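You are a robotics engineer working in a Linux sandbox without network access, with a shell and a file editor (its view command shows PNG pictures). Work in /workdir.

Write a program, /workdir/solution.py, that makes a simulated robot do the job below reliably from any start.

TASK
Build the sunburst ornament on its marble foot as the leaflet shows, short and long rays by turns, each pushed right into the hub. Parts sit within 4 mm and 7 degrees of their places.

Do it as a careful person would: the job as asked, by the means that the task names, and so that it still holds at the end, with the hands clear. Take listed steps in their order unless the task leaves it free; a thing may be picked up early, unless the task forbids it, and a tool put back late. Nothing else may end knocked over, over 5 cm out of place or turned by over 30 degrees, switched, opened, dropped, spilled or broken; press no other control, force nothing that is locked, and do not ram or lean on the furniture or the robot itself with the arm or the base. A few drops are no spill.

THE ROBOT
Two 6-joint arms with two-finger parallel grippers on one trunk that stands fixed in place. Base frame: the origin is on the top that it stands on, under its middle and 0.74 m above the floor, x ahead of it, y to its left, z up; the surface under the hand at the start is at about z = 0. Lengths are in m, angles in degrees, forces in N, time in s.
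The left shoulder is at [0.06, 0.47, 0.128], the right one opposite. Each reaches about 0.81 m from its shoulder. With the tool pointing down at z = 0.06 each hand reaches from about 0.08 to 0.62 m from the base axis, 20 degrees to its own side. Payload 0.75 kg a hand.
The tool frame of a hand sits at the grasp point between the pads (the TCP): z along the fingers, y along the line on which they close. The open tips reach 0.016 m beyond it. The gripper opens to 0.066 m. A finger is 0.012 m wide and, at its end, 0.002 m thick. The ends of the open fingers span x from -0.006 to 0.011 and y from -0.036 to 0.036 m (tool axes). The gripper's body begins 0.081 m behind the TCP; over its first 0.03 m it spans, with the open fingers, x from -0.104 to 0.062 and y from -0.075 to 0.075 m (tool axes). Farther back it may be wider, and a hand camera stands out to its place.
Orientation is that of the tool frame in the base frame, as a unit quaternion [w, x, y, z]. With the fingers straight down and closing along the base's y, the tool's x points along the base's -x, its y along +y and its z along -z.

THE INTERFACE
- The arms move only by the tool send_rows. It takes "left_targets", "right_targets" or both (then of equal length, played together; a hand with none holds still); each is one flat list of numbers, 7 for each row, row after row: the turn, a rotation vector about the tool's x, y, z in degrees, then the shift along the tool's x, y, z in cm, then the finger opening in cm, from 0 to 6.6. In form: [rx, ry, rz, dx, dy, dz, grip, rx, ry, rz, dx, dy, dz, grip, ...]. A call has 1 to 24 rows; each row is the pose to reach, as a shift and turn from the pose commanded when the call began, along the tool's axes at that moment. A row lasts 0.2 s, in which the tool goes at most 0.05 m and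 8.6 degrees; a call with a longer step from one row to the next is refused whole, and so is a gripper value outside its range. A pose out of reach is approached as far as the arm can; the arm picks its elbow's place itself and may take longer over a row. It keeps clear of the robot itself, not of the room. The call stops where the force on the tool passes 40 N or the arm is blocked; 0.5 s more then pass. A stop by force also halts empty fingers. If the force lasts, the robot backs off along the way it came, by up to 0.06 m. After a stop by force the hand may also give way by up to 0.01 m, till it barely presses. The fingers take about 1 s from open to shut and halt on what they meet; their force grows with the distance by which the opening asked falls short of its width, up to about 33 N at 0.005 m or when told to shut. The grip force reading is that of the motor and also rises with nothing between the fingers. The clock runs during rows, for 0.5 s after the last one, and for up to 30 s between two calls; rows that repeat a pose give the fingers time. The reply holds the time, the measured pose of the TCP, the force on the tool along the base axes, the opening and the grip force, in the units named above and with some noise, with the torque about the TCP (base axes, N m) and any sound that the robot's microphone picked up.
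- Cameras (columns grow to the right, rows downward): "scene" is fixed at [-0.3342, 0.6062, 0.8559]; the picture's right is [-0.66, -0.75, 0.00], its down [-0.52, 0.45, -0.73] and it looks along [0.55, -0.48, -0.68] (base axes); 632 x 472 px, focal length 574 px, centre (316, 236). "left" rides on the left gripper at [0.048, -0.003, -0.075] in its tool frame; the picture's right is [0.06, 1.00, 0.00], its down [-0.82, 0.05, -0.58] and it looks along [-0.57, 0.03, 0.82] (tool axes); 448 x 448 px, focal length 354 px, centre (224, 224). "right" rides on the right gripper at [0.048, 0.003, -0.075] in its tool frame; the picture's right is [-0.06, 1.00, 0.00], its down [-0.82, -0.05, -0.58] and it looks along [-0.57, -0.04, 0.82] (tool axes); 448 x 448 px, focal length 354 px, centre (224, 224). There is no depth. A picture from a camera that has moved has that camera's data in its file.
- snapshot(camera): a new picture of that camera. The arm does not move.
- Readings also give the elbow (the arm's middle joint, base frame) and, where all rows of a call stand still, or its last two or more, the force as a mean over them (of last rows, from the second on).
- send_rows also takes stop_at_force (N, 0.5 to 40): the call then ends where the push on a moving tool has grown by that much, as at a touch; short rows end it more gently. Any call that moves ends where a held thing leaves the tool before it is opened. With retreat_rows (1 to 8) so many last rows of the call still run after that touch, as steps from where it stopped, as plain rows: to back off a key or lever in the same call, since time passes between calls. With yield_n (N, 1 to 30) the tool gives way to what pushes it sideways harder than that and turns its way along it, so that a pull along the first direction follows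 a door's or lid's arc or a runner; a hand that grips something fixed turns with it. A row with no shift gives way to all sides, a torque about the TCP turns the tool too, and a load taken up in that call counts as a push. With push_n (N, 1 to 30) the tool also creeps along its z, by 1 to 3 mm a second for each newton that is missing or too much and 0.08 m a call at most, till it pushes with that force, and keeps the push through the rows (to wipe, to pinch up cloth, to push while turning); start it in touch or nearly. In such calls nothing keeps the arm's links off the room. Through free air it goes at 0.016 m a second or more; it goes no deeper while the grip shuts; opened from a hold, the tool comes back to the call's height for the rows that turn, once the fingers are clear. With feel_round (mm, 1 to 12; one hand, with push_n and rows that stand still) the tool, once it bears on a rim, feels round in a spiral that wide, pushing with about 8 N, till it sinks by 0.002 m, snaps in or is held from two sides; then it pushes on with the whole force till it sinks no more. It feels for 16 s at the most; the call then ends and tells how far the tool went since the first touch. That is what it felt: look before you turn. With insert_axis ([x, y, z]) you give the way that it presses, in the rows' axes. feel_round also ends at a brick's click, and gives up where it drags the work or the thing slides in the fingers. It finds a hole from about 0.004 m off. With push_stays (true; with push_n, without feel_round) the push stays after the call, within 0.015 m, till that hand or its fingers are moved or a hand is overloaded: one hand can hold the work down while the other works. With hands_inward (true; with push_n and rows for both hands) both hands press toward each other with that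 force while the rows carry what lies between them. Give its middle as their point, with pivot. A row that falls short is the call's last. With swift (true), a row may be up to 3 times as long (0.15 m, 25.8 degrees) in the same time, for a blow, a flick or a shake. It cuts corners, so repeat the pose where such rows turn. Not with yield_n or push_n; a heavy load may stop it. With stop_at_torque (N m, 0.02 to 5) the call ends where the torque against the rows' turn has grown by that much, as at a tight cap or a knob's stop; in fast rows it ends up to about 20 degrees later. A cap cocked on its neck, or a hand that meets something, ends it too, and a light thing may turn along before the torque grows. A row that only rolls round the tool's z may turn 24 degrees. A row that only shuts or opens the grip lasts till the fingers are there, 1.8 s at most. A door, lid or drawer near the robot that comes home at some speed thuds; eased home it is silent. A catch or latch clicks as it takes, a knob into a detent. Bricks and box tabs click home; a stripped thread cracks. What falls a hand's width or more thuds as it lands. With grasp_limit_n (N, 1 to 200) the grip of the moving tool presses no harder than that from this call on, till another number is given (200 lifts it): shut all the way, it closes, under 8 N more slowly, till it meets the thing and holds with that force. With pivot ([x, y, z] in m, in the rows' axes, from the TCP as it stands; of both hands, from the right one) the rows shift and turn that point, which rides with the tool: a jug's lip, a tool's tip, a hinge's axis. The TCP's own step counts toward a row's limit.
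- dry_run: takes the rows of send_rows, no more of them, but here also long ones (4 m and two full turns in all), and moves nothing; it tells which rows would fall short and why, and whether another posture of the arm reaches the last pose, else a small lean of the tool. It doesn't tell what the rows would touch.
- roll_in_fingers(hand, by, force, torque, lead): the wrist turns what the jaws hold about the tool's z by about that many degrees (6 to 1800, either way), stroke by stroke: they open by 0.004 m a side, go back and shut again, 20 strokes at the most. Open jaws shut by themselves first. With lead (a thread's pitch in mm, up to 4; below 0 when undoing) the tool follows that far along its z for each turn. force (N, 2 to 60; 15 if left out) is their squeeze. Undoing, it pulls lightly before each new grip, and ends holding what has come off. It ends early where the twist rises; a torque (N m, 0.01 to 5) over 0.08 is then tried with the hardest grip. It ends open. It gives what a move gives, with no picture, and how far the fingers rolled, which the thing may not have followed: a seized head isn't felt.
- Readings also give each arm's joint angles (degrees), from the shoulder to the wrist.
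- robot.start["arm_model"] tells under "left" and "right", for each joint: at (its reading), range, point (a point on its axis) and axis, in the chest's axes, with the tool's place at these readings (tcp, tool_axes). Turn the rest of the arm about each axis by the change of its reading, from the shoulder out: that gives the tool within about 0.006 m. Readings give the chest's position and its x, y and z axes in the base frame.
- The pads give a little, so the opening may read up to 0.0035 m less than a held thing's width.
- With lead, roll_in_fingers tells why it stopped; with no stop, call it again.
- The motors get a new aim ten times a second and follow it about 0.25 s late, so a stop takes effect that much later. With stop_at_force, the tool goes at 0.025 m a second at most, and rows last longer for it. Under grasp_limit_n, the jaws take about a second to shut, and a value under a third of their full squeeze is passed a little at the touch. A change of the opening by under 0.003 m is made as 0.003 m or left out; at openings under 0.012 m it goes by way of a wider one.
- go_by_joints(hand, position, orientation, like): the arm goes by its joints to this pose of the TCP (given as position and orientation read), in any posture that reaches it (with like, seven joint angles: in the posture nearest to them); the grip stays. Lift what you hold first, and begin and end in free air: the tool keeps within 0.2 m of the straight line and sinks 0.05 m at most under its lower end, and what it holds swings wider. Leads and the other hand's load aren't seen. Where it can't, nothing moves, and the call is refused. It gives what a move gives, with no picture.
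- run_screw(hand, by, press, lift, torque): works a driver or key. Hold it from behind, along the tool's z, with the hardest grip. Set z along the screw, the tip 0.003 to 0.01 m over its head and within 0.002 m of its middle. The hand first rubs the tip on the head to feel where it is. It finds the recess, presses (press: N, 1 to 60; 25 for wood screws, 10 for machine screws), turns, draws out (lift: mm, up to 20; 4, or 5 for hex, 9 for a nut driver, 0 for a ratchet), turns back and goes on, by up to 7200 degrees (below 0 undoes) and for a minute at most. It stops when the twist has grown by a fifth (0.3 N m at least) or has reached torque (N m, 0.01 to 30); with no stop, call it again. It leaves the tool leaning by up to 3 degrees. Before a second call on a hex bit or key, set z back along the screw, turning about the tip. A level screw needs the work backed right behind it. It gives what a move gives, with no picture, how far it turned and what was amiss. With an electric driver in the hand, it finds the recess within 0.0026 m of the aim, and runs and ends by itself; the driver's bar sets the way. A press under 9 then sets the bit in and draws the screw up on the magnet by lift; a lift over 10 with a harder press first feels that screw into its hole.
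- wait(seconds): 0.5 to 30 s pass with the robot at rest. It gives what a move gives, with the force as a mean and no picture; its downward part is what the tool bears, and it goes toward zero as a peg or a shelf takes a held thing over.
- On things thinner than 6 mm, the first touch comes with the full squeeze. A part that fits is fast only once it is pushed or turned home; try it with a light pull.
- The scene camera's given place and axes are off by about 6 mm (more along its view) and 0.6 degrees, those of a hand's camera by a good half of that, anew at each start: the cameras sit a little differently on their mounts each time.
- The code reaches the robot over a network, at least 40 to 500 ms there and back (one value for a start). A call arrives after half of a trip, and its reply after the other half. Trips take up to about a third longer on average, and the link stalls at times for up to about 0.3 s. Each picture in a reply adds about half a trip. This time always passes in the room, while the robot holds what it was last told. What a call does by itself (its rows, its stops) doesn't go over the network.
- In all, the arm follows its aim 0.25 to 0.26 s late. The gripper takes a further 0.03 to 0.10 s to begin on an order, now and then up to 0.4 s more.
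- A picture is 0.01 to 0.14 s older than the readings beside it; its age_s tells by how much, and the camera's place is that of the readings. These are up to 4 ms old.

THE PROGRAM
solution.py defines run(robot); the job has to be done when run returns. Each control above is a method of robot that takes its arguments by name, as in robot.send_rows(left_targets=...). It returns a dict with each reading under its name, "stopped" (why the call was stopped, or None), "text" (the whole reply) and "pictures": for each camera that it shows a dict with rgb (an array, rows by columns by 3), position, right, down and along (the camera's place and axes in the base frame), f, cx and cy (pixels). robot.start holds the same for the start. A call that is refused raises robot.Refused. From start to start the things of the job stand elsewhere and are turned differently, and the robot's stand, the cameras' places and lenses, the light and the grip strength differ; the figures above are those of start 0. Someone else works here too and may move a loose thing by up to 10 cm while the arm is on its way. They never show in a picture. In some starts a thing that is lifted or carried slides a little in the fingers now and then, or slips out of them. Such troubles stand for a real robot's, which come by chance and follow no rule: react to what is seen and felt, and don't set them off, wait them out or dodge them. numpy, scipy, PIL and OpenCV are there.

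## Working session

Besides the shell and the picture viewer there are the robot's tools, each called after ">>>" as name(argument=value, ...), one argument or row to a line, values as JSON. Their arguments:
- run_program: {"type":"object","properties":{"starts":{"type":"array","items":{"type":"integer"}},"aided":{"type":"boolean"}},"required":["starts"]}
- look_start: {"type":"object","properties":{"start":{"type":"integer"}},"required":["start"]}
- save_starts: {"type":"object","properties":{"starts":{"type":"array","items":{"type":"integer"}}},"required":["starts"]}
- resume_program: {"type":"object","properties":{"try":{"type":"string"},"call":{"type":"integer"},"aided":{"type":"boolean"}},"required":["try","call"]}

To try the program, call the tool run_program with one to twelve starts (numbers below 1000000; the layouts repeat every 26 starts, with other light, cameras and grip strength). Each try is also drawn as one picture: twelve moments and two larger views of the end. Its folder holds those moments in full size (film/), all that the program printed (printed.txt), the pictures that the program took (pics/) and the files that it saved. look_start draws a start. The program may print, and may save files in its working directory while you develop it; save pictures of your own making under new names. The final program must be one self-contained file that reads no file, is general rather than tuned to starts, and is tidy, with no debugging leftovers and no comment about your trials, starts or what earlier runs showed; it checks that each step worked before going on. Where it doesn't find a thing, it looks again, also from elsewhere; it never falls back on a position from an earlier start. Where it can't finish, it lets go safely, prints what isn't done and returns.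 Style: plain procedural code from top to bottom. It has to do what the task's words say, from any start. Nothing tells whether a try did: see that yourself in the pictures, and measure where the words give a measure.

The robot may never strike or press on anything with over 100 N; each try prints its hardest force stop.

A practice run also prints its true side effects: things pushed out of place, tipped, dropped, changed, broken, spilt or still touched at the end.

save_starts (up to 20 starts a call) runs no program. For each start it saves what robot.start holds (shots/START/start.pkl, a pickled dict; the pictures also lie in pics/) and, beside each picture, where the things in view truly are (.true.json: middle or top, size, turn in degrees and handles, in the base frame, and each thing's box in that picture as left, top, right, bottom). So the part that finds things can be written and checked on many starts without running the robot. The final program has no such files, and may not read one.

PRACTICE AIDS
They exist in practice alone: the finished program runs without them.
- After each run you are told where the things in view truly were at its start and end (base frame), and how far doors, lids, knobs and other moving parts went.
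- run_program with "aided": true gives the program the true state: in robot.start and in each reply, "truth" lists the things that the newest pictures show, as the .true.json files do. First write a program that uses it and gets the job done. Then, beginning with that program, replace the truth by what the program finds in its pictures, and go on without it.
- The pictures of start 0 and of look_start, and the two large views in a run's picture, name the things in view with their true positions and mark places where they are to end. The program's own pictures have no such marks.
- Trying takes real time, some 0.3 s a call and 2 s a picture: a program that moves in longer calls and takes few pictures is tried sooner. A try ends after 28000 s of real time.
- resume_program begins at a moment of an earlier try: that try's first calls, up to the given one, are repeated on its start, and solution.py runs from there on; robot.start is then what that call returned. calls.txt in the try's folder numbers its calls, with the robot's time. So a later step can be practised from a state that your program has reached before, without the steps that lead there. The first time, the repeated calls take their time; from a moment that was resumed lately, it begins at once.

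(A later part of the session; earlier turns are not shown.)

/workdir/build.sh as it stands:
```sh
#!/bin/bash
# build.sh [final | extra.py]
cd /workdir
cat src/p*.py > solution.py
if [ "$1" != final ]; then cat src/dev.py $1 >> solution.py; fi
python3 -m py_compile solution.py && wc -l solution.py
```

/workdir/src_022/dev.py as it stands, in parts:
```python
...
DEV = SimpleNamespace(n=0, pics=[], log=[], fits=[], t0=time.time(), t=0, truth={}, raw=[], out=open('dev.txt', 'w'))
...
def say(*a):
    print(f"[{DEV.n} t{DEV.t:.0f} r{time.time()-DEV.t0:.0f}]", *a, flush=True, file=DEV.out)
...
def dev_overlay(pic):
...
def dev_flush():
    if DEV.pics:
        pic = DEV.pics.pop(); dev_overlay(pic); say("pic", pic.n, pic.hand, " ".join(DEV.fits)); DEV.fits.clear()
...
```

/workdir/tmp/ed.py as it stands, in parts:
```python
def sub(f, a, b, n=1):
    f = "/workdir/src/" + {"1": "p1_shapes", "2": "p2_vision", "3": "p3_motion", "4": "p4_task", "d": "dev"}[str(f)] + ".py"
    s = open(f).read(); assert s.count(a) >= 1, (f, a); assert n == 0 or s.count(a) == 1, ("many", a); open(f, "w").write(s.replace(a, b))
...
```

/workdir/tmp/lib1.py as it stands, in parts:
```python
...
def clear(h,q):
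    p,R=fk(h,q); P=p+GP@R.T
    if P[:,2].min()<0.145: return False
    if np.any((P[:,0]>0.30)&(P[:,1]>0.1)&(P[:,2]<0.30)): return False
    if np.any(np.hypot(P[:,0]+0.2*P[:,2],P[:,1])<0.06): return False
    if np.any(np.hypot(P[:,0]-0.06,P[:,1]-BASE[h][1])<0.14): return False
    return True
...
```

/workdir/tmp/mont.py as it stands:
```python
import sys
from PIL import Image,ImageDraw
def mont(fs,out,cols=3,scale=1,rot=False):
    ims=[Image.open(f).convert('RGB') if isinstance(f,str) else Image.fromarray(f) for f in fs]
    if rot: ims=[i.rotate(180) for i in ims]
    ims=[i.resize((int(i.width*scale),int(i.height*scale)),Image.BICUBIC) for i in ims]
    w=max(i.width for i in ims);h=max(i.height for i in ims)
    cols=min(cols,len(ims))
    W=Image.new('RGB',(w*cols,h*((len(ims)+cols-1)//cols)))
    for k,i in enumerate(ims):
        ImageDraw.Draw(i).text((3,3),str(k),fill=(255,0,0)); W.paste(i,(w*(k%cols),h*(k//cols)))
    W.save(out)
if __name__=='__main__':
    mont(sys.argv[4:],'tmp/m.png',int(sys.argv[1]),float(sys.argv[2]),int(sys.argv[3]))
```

```bash
cd /workdir; sed -n 341,660p src/p4_task.py; cat src/dev.py
```

```text
        grips.costs += np.inf if room.min() < 0 else stroke_costs(hand, strokes, obstacles(hand, others, False), grips.opening)
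        if skew:
            grips.tools, grips.opening = turn(2, skew) @ grips.tools, WIDE_OPEN
        plans.append(plan_grip(hand, handle, grips, 0 * Z))
    plan = min(plans, key=lambda each: each.best)
    plan.offset, plan.skew, plan.end = offset, skew, stages[-1]
    return plan


def plan_room(names, grips):
    """The shortest drag after which all these parts are easy to take, and what taking them then costs."""
    options = []
    for handle, holder in HANDLES.items():
        if parents.get(handle) != holder or missing(holder) or np.linalg.norm((where(holder) - where(names[0]))[:2, 3]) > 0.25:
            continue
        turns, skews = (range(0, 360, 30), (0, -16, 16, -24, 24, -32, 32)) if handle == "hub" else ((0, -20, 20), (0,))
        for far in (0.03,) if handle in names else np.arange(0.03, 0.2, 0.03):
            options += [(far / 0.03 + abs(skew) / 6 + 0.001 * abs(angle), handle,
                         far * (where(holder) @ turn(2, angle * DEG))[:3, 1] * [1, 1, 0], skew * DEG)
                        for angle in turns for skew in skews]
    best, least, tried = None, np.inf, 0
    for effort, handle, offset, skew in sorted(options, key=lambda option: option[0])[:120]:
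        if 0.5 * effort > least - 2 or tried == 40:
            break
        plan, holder = plan_drag(handle, offset, skew), HANDLES[handle]
        if plan.best < 2 * AWKWARD:
            before, poses[holder], tried = poses[holder], plan.end, tried + 1
            plan.after = max(best_plan([name], grips).best for name in names)
            poses[holder] = before
            if plan.after + 0.5 * (effort + plan.best) < least:
                best, least = plan, plan.after + 0.5 * (effort + plan.best)
    return best


def drag(robot, plan):
    """Drags a holder over the bench as planned, and looks where it has got to."""
    hand, holder = plan.hand, HANDLES[plan.name]
    close_on(robot, hand, plan.name, plan.grips, 0 * Z)
    start = poses[holder]
    origins.setdefault(holder, start[:3, 3])
    poses[holder] = start @ turn(2, plan.skew)
    hand_over(holder, hand)
    shares = np.linspace(0, 1, 3 + int(np.linalg.norm(plan.offset) / 0.01))
    stages = shift(np.outer(shares, plan.offset)) @ start @ turn(2, plan.skew * (1 - shares / 2))
    follow(robot, hand, postures(hand, shift(3 * MM * Z) @ stages @ inverse(poses[holder])), 0.2)
    note(holder, None, stages[-1], spread(0.02, 5, 4, 0.05))
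    unsettle(plan.name)
    let_go(robot, hand)
    confirm(robot, holder)


def put_back(robot, handle):
    """Drags a holder back to where it stood."""
    holder = HANDLES[handle]
    for _ in range(2):
        offset = (origins.get(holder, poses[holder][:3, 3]) - poses[holder][:3, 3]) * [1, 1, 0]
        if np.linalg.norm(offset) < LEFT_ASIDE:
            return
        plans = (plan_drag(handle, offset - short * unit(offset)) for short in (0.005, 0.015, 0.025))
        plan = min(plans, key=lambda each: each.best - 100 * np.linalg.norm(each.offset))
        if np.isfinite(plan.best):
            drag(robot, plan)


def fetch(robot, names, seat):
    """Picks up the one of these parts that is easiest to take and fit; a holder's handle comes last."""
    names = [name for name in names if parents[name] != HANDLES.get(name, "")] or names
    if parents[names[0]] == HANDLES.get(names[0], ""):
        put_back(robot, names[0])
    grips = {hand: grips_for(hand, names[0], seat) for hand in HANDS}
    plan = best_plan(names, grips)
    for _ in range(2):
        room = plan_room(names, grips) if plan.best > AWKWARD else None
        if room is None or room.after > plan.best - 3:
            break
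        drag(robot, room)
        plan = best_plan(names, grips)
    if np.isinf(plan.best):
        raise Failed(f"no {seat.kind} is in reach")
    pick(robot, plan.hand, plan.name, plan.grips)
    return plan.name


# ---------------------------------------------------------------- fitting parts

def filled(seat):
    name = None if missing(seat.bearer) else occupant(seat)
    return name is not None and offset_from(seat, name)[0][2] < 2.5 * MM


def carrying_strokes(hand, name, seat):
    """For each symmetry of a held part, the stroke that fits it, and its cost."""
    turns = symmetries(seat.kind, 6)
    return turns, *fitting_strokes(hand, name, seat, turns @ inverse(poses[name]))


def watch(robot, hand, name, seat, stroke, eyes):
    """Puts the free hand's camera where it sees the seat across the lines of sight from the eyes so far."""
    place = place_of(seat)
    points = carry(place, mouth_of(seat.kind) + np.outer(seat.depth + np.array([0.002, 0.012, 0.025]), Z))
    ways = unit(np.array(eyes) - points[0])
    keep_off = [body for q in stroke[1:] for body in arm_bodies(hand, q)]

    def liking(views):
        return 3 * ((views @ ways.T) ** 2).sum(1) + 4 * (views @ place[:3, 2] - 0.4) ** 2

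    with suppress(Failed):
        move_to_view(robot, OTHER[hand], points, 0.16, liking, [name], keep_off)
    eyes.append(where(OTHER[hand] + " camera")[:3, 3])


def line_up(robot, hand, name, seat, stroke, eyes):
    """Brings the held part to just before its seat, as both cameras see it."""
    mouth, misses = mouth_of(seat.kind), 0
    for count in range(9):
        seen = look(robot, [hand, OTHER[hand]], [name, seat.bearer])
        check_grip(hand)
        if missing(seat.bearer):
            break
        offset, tilt, doubt = offset_from(seat, name)
        aside = np.linalg.norm(offset[:2])
        if not {name, seat.bearer} <= seen or doubt > (0.5 + 0.15 * misses) * MM:
            misses += 1
            if misses > 3:
                break
            watch(robot, hand, name, seat, stroke, eyes)
        elif aside < (0.8 + 0.1 * count) * MM and offset[2] < seat.depth + 5 * MM and tilt < 2 * DEG:
            return
        else:
            tool = place_of(seat) @ shift((seat.depth + 3 * MM) * Z) @ inverse(poses[name])
            creep_up(robot, hand, tool, -place_of(seat)[:3, 2], carry(poses[name], mouth[None])[0], 0.65 * MM)
    if seat.bearer not in seen:
        confirm(robot, seat.bearer)
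    if name not in seen:
        put_down(robot, hand, name)
    raise Failed(f"the {seat.kind} can't be lined up")


def advance(robot, hand, name, seat, stop, stir=0.0):
    """Slides the held part along its seat's axis to this height, stirs there, and tells how far it stays short."""
    start = stop if stir else offset_from(seat, name)[0][2]
    offsets = np.outer(np.linspace(start, stop, 2 + int(abs(start - stop) / 0.004))[1:], Z)
    if stir:
        shares = np.linspace(0, 1, 21)
        offsets = offsets + stir * np.sin(np.pi * shares[:, None]) * turn(2, 5 * np.pi * shares)[:, :3, 0]
    follow(robot, hand, postures(hand, place_of(seat) @ shift(offsets) @ inverse(poses[name])))
    return offset_from(seat, name)[0][2] - stop


def hub_askew():
    return to_twist(poses["hub"])[2] if parents.get("hub") == "foot" else 0


def square_hub(robot, hand, name):
    """Turns the hub square with the foot, within its play on the post, by a ray that sticks out of its side."""
    for _ in range(3):
        if abs(hub_askew()) < 1.2 * DEG:
            return
        back = where("foot") @ turn(2, -np.clip(hub_askew(), -3 * DEG, 3 * DEG)) @ inverse(where("foot"))
        follow(robot, hand, postures(hand, back @ tool_at(hand, arms[hand].goal + arms[hand].error))[None], 0.2)
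        unsettle("hub")
        look(robot, [OTHER[hand]], [name, "hub"])


def push_home(robot, hand, name, seat):
    """Slides an engaged part on in short stages, so that a jam meets little force, and lets it go."""
    for count in range(3):
        height = offset_from(seat, name)[0][2]
        for stop in np.linspace(height, -(2 + count) * MM, 2 + int(max(height, 0) / 0.011))[1:]:
            if advance(robot, hand, name, seat, stop) > 4.5 * MM or count:
                if advance(robot, hand, name, seat, stop, 1.5 * MM) > 4.5 * MM:
                    break
        unsettle(name, 0.3)
        unsettle(seat.bearer, 0.7 if seat.bearer == "hub" else 0.1)
        look(robot, [OTHER[hand]], [name, seat.bearer])
        if offset_from(seat, name)[0][2] < 1.5 * MM:
            break
    if abs(seat.socket) > 1:
        square_hub(robot, hand, name)
    hand_over(name, seat.bearer)
    unsettle(name, 1.5)
    unsettle(seat.bearer, 1.0 if seat.bearer == "hub" else 0.2)
    let_go(robot, hand)
    if name not in look(robot, [hand, OTHER[hand]], [name]):
        confirm(robot, name)


def insert(robot, hand, name, seat):
    """Carries a held part to its seat and into it."""
    turns, strokes, costs = carrying_strokes(hand, name, seat)
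    k = go(robot, hand, strokes, costs + np.nan_to_num(0.3 * travel(strokes[:, 0], joints(hand))))
    check_grip(hand)
    reframe(name, inverse(turns[k]))
    unsettle(name, 0.3)
    eyes = [where(hand + " camera")[:3, 3]]
    for _ in range(3):
        watch(robot, hand, name, seat, strokes[k], eyes)
        line_up(robot, hand, name, seat, strokes[k], eyes)
        entry = seat.depth - 6 * MM
        if advance(robot, hand, name, seat, entry) < 2.5 * MM or advance(robot, hand, name, seat, entry, 2.2 * MM) < 2.8 * MM:
            look(robot, [OTHER[hand]], [name, seat.bearer])
            if engaged(seat, name):
                return push_home(robot, hand, name, seat)
        advance(robot, hand, name, seat, seat.depth + 10 * MM)
        unsettle(name, 0.6)
        unsettle(seat.bearer, 0.5)
    raise Failed(f"the {seat.kind} doesn't go in")


def push_again(robot, name, seat):
    """Takes hold of a part that is in its seat, and pushes it home."""
    grips = grips_on(seat.kind)
    way = -(offset_from(seat, name)[0][2] + 3 * MM) * place_of(seat)[:3, 2]
    plan = min((plan_grip(hand, name, grips, way) for hand in HANDS if not load_of(hand)), key=lambda each: each.best)
    close_on(robot, plan.hand, name, grips, way)
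    take_over(plan.hand, name)
    watch(robot, plan.hand, name, seat, np.tile(joints(plan.hand), (2, 1)), [where(plan.hand + " camera")[:3, 3]])
    look(robot, [plan.hand, OTHER[plan.hand]], [name, seat.bearer])
    push_home(robot, plan.hand, name, seat)


# ---------------------------------------------------------------- the job

def fill(robot, seat):
    """Gets a part of the right kind into a seat."""
    find(robot, seat.bearer)
    names = [name for name in THINGS if kind_of(name) == seat.kind and parents.get(name) != seat.bearer]
    for name in names:
        with suppress(Failed):
            find(robot, name)
    if occupant(seat):
        return filled(seat) or push_again(robot, occupant(seat), seat)
    names = [name for name in names if not missing(name) and parents[name] != seat.bearer]
    if not names:
        raise Failed(f"no {seat.kind} is to be found")
    name = next((each for each in names if parents[each] in HANDS), None) or fetch(robot, names, seat)
    for _ in range(2):
        if carrying_strokes(parents[name], name, seat)[2].min() < AWKWARD:
            break
        pass_on(robot, parents[name], name, seat)
    insert(robot, parents[name], name, seat)


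def recover(robot):
    """After a mishap: notes what has left the fingers, and lets go of what is borne by something else."""
    for hand in HANDS:
        name = load_of(hand)
        if name and (not gripping(hand) or name in BLOCKS or any(engaged(seat, name) for seat in berths(name))):
            drop(name)
        if arms[hand].grip == 0 and not load_of(hand):
            with suppress(Failed):
                let_go(robot, hand)


def attempt(robot, step, *arguments):
    """Does a step, and tidies up if it fails."""
    try:
        step(robot, *arguments)
    except Failed as trouble:
        print(trouble)
        recover(robot)


def empty_hands(robot):
    for hand in HANDS:
        if load_of(hand):
            attempt(robot, put_down, hand, load_of(hand))


def build(robot):
    """Fills the seats in the leaflet's order."""
    for seat in SEATS:
        for _ in range(5):
            if not filled(seat):
                attempt(robot, fill, seat)
        empty_hands(robot)
        if not filled(seat) and seat.bearer == "foot":
            return


def inspect(robot):
    """Looks at every fitted part once more."""
    for name in found_things():
        if "foot" in bearers(name)[1:]:
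            unsettle(name, 0.7)
    unchecked = {name for name in found_things() if "foot" in bearers(name)}
    for hand in HANDS:
        park(robot, OTHER[hand])
        front = where("foot")[:3, 1] * np.sign(where("foot")[0, 1]) + 0.3 * Z + 0.4 * SIDE[hand] * Y
        move_to_view(robot, hand, carry(where("foot"), 0.13 * Z[None]), 0.27, from_direction(front, 4), THINGS)
        unchecked -= look(robot, [hand], unchecked)
    for name in unchecked:
        confirm(robot, name)
    if abs(hub_askew()) > 2.5 * DEG and filled(SEATS[-2]):
        push_again(robot, occupant(SEATS[-2]), SEATS[-2])


def run(robot):
    begin(robot)
    survey(robot)
    for name in STANDING:
        attempt(robot, find, name)
    for _ in range(2):
        build(robot)
        if not missing("foot"):
            attempt(robot, inspect)
        if all(filled(seat) for seat in SEATS):
            break
    empty_hands(robot)
    for handle, holder in HANDLES.items():
        if parents.get(handle) == holder and not missing(holder):
            attempt(robot, put_back, handle)
    for hand in HANDS:
        attempt(robot, park, hand)
    undone = [seat.kind + f" in socket {seat.socket}" * (seat.bearer == "hub") for seat in SEATS if not filled(seat)]
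    print("Not fitted: " + ", ".join(undone) if undone else "The ornament is built.")


# ================================================================ DEV ONLY
import pickle, time, traceback, sys, os
np.set_printoptions(precision=2, suppress=True, linewidth=200)
DEV = SimpleNamespace(n=0, pics=[], log=[], fits=[], t0=time.time(), t=0, truth={}, raw=[], out=open('dev.txt', 'w'))
def dev_fmt(T):
    return f"{T[:3,3]*1000} rot {to_twist(T)[:3]/DEG}"
def say(*a):
    print(f"[{DEV.n} t{DEV.t:.0f} r{time.time()-DEV.t0:.0f}]", *a, flush=True, file=DEV.out)
class Spy:
    def __init__(s, robot): s.r = robot; s.start = robot.start; s.Refused = robot.Refused
    def __getattr__(s, name):
        def call(**kw):
            DEV.n += 1
            try: reply = getattr(s.r, name)(**kw)
            except s.r.Refused as e:
                say("REFUSED", name, e); raise
            DEV.t = reply.get("t", DEV.t)
            if name not in ("snapshot", "dry_run"): DEV.last = reply
            for th in reply.get("truth", None) or []: DEV.truth[th["name"]] = th
            if name == "dry_run" and "fall short" in reply["text"]: say("dry:", reply["text"][:200])
            if name not in ("snapshot", "dry_run"):
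                extra = [l for l in reply["text"].split("\n") if not l.startswith(("t:", "left_", "right_", "chest", "left joints", "right joints", "stops so far"))]
                if extra or reply["stopped"]: say("REPLY", reply["stopped"], extra)
            return reply
        return call
def dev_overlay(pic):
    im = cv2.resize(np.ascontiguousarray(pic.rgb), None, fx=2, fy=2, interpolation=cv2.INTER_CUBIC)
    cam = where(pic.hand + " camera")
    for n, ok in pic.ok.items():
        if n not in poses: continue
        T = inverse(cam) @ where(n)
        rows, _ = showing(pic, kind_of(n), T, cam, hiding(pic.hand, [n]))
        col = (0, 200, 255) if ok is None else (0, 255, 0) if ok else (255, 0, 0)
        for u, v in pixels(pic, carry(T, rows[::2, :3])):
            x, y = int(round(2 * u)), int(round(2 * v)); im[y:y + 2, x:x + 2] = col
    cv2.putText(im, f"{pic.n} {pic.hand}", (30, 30), 0, 0.9, (255, 255, 0), 2)
    cv2.imwrite(f"o{pic.n:04d}.jpg", im[..., ::-1], [1, 85])
def dev_flush():
    if DEV.pics:
        pic = DEV.pics.pop(); dev_overlay(pic); say("pic", pic.n, pic.hand, " ".join(DEV.fits)); DEV.fits.clear()
def wrap(name):
    def deco(f):
        g = globals()[name]; globals()[name] = lambda *a, **k: f(g, *a, **k)
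    return deco
@wrap("picture_from")
def _(g, hand, data):
    p = g(hand, data); p.rgb = data["rgb"]; p.n = DEV.n; p.ok = {}; DEV.pics.append(p); return p
@wrap("snapshot")
def _(g, *a):
    dev_flush(); p = g(*a); DEV.raw.append((p.n, p.hand, remembered(), {h: dict(vars(arms[h])) for h in HANDS})); return p
@wrap("fit")
def _(g, p, n, *a):
    r = g(p, n, *a)
    if r: DEV.fits.append(f"{n.replace(' ','').replace('holder','H').replace('short','s').replace('long','l').replace('ray','r')}:{r.support:.2f}/{r.strain:.0f}")
    return r
@wrap("sight")
def _(g, p, n, *a):
    r = p.ok[n] = g(p, n, *a); return r
@wrap("follow")
def _(g, robot, hand, path, *a, **k):
    dev_flush()
    g(robot, hand, path, *a, **k); arm = arms[hand]; r = DEV.last
    DEV.log.append((DEV.n, hand, arm.aim.copy(), arm.read.copy(), r[hand + "_contact_force"], r[hand + "_wrist_torque"], load_of(hand), arm.goal.copy(), arm.rising.copy()))
    name = load_of(hand)
    if name and getattr(DEV, "seat", None):
        m, tilt, doubt = offset_from(DEV.seat, name)
        if np.linalg.norm(m[:2]) < 0.02: say(f"   mouth {m*1000} (entry {DEV.seat.depth*1000:.0f}) tilt {tilt/DEG:.1f} +-{doubt*1000:.2f} F {r[hand + '_contact_force']} off {(arm.goal-arm.read)/DEG} w {arm.opening*1000:.1f}")
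@wrap("set_grip")
def _(g, robot, hand, *a):
    dev_flush(); r = g(robot, hand, *a); say("grip", hand, f"{a[0]*1000:.0f} -> {arms[hand].opening*1000:.1f} mm {DEV.last[hand + '_finger_force']} N"); return r
@wrap("go")
def _(g, robot, hand, strokes, costs, *a):
    dev_flush(); k = g(robot, hand, strokes, costs, *a); say("go", sys._getframe(2).f_code.co_name, hand, (strokes[k, 0] / DEG).round(), f"cost {costs[k]:.1f} best {costs.min():.1f} of {np.isfinite(costs).sum()}"); return k
@wrap("creep_up")
def _(g, robot, hand, tool, way, point, *a):
    n = DEV.n; r = g(robot, hand, tool, way, point, *a)
    say("creep", DEV.n - n, "calls; miss", (inverse(tool) @ where(hand) @ np.r_[point, 1] - np.r_[point, 1])[:3] * 1000, "rot", to_twist(inverse(tool) @ where(hand))[:3] / DEG); return r
@wrap("look")
def _(g, robot, hands, focus):
    r = g(robot, hands, focus); dev_flush()
    name = list(focus)[0] if focus else "foot"
    if getattr(DEV, "seat", None) and not missing(name) and kind_of(name) == DEV.seat.kind:
        m, tilt, doubt = offset_from(DEV.seat, name)
        if np.linalg.norm(m[:2]) < 0.02: say(f"   seen  {m*1000} tilt {tilt/DEG:.1f} +-{doubt*1000:.2f}")
    return r
@wrap("discover")
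def _(g, p, n):
    r = g(p, n); DEV.fits.append(f"<discover {n} {r:.2f}>"); return r
def dev_grip(name):
    T = inverse(poses[name]); pad = carry(T, np.array([[PAD_X, 0, 0.009]]))[0]
    return f"pad {pad*1000} lean {np.degrees(np.arctan2(T[2,0], -T[2,2])):.0f} roll {np.degrees(np.arcsin(T[2,1])):.0f} w {arms[parents[name]].opening*1000:.1f}"
def dev_state():
    for n in found_things(): say("  ", n, "on", parents[n], dev_fmt(poses[n]))
    for h in HANDS: say("  ", h, arms[h].error / DEG, "+-", np.sqrt(np.diag(covariance)[ROWS[h]]) / DEG, "cam", dev_fmt(inverse(CAMERA[h]) @ poses[h + " camera"]))
def dev_save(tag):
    dev_flush(); pickle.dump((remembered(), {h: vars(arms[h]) for h in HANDS}, {k: v for k, v in globals().items() if k in DEV_KEEP}), open(f"ck{DEV.n:04d}.pkl", "wb")); say("CHECKPOINT", tag)
DEV_KEEP = ("fallen", "origins")
def dev_load(path):
    m, a, g = pickle.load(open(path, "rb")); m = (*m, set())[:5]; DEV.n = int(path[-8:-4])
    for h in HANDS: vars(arms[h]).update(a[h])
    recall(m); globals().update(g)
@wrap("survey")
def _(g, robot):
    g(robot); DEV.fits.clear(); dev_state(); dev_save("survey")
@wrap("pick")
def _(g, robot, hand, name, *a):
    DEV.seat = None; say("PICK", name, hand); r = g(robot, hand, name, *a); say("  in hand", dev_grip(name)); return r
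@wrap("pass_on")
def _(g, robot, hand, name, *a):
    DEV.seat = None; say("PASS", name, hand); r = g(robot, hand, name, *a); say("  in hand", dev_grip(name)); return r
@wrap("insert")
def _(g, robot, hand, name, seat):
    DEV.seat = seat; say("INSERT", name, hand); return g(robot, hand, name, seat)
@wrap("search")
def _(g, robot, name):
    say("SEARCH", name); return g(robot, name)
@wrap("confirm")
def _(g, robot, name):
    say("CONFIRM", name); return g(robot, name)
@wrap("recover")
def _(g, robot):
    dev_flush(); say("TROUBLE", repr(sys.exc_info()[1]), "lost", lost); g(robot); dev_save("recovered")
@wrap("fill")
def _(g, robot, seat):
    g(robot, seat); name = occupant(seat)
    say("FITTED", name, seat.socket, name and offset_from(seat, name)[0] * 1000, filled(seat), 'hub', 'hub' in poses and dev_fmt(poses['hub'])); dev_save(f"fitted {name}")
@wrap("drag")
def _(g, robot, plan):
    DEV.seat = None; h = HANDLES[plan.name]; a = where(h); say("DRAG", h, plan.hand, plan.offset * 1000, "skew", round(plan.skew / DEG), f"cost {plan.best:.1f}")
    g(robot, plan); say("  dragged", (where(h) - a)[:3, 3] * 1000, "turn", to_twist(inverse(a) @ where(h))[2] / DEG, plan.name, dev_fmt(poses[plan.name])); dev_save("dragged")
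@wrap("plan_room")
def _(g, names, grips):
    t = time.time(); r = g(names, grips); say("ROOM", names, r and (r.offset * 1000, r.after), f"{time.time() - t:.0f}s"); return r
@wrap("put_down")
def _(g, robot, hand, name):
    DEV.seat = None; say("PUTDOWN", name, hand); return g(robot, hand, name)
@wrap("square_hub")
def _(g, robot, hand, name):
    a = hub_askew(); g(robot, hand, name); say(f"SQUARE {a/DEG:.1f} -> {hub_askew()/DEG:.1f}")
@wrap("push_again")
def _(g, robot, name, seat):
    DEV.seat = seat; say("AGAIN", name); return g(robot, name, seat)
@wrap("inspect")
def _(g, robot):
    DEV.seat = None; say("INSPECT"); g(robot); say("  inspected", [filled(s) for s in SEATS], dev_fmt(poses["hub"]))
_run = run
def run(robot):
    try:
        (dev_main if "dev_main" in globals() else _run)(Spy(robot))
    except Exception:
        traceback.print_exc(file=DEV.out); print('CRASH', repr(sys.exc_info()[1]))
    dev_flush(); dev_state(); pickle.dump(DEV.log, open("log.pkl", "wb")); pickle.dump(DEV.raw, open("raw.pkl", "wb")); say("END")
```

```bash
cd /workdir/tmp; cat ed.py; cat lg.sh; cat mo.sh; python3 - <<'E'
from ed import *
sub('d','''    if DEV.pics:
        pic = DEV.pics.pop(); dev_overlay(pic); say("pic", pic.n, pic.hand, " ".join(DEV.fits)); DEV.fits.clear()''','''    while DEV.pics:
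        pic = DEV.pics.pop(0); dev_overlay(pic); say("pic", pic.n, pic.hand, " ".join(pic.fits)); pic.fits.clear()''')
sub('d','p.ok = {}; DEV.pics.append(p)','p.ok = {}; p.fits = []; DEV.pics.append(p)')
sub('d','''    dev_flush(); p = g(*a); DEV.raw''','''    p = g(*a); DEV.raw''')
sub('d','if r: DEV.fits.append(f"{n.replace','if r: p.fits.append(f"{n.replace')
sub('d','r = g(p, n); DEV.fits.append(','r = g(p, n); p.fits.append(')
E
cd ..; ./build.sh
```

```text
def sub(f, a, b, n=1):
    f = "/workdir/src/" + {"1": "p1_shapes", "2": "p2_vision", "3": "p3_motion", "4": "p4_task", "d": "dev"}[str(f)] + ".py"
    s = open(f).read(); assert s.count(a) >= 1, (f, a); assert n == 0 or s.count(a) == 1, ("many", a); open(f, "w").write(s.replace(a, b))
def cut(f, start, end, b):
    f = "/workdir/src/" + {"1": "p1_shapes", "2": "p2_vision", "3": "p3_motion", "4": "p4_task", "d": "dev"}[str(f)] + ".py"
    s = open(f).read(); i = s.index(start); j = s.index(end, i + 1) if end else len(s); open(f, "w").write(s[:i] + b + s[j:])
#!/bin/bash
# lg.sh run from to [pattern]: compact log
awk -v a=$2 -v b=$3 '{n=substr($1,2)+0} n>=a && n<=b' /workdir/runs/$1/dev.txt | grep -v "stops so far: ., the hardest at .. N'\]$" | grep -E "${4:-.}" | sed -E 's/ t[0-9]+ r[0-9]+\]/]/; s/ off \[.*\] w/ w/; s/\(entry [0-9]+\) //; s/(leaflet|hubH|rH|largebead|smallbead):[0-9.\/]+ ?//g' | tr -s ' ' | cut -c1-${W:-190}
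#!/bin/bash
# mo.sh run cols scale n1 n2 ...
r=$1; c=$2; s=$3; shift 3; cd /workdir; f=""; for n in "$@"; do f="$f runs/$r/o$(printf %04d $n).jpg"; done; python3 tmp/mont.py $c $s 0 $f
2208 solution.py
```

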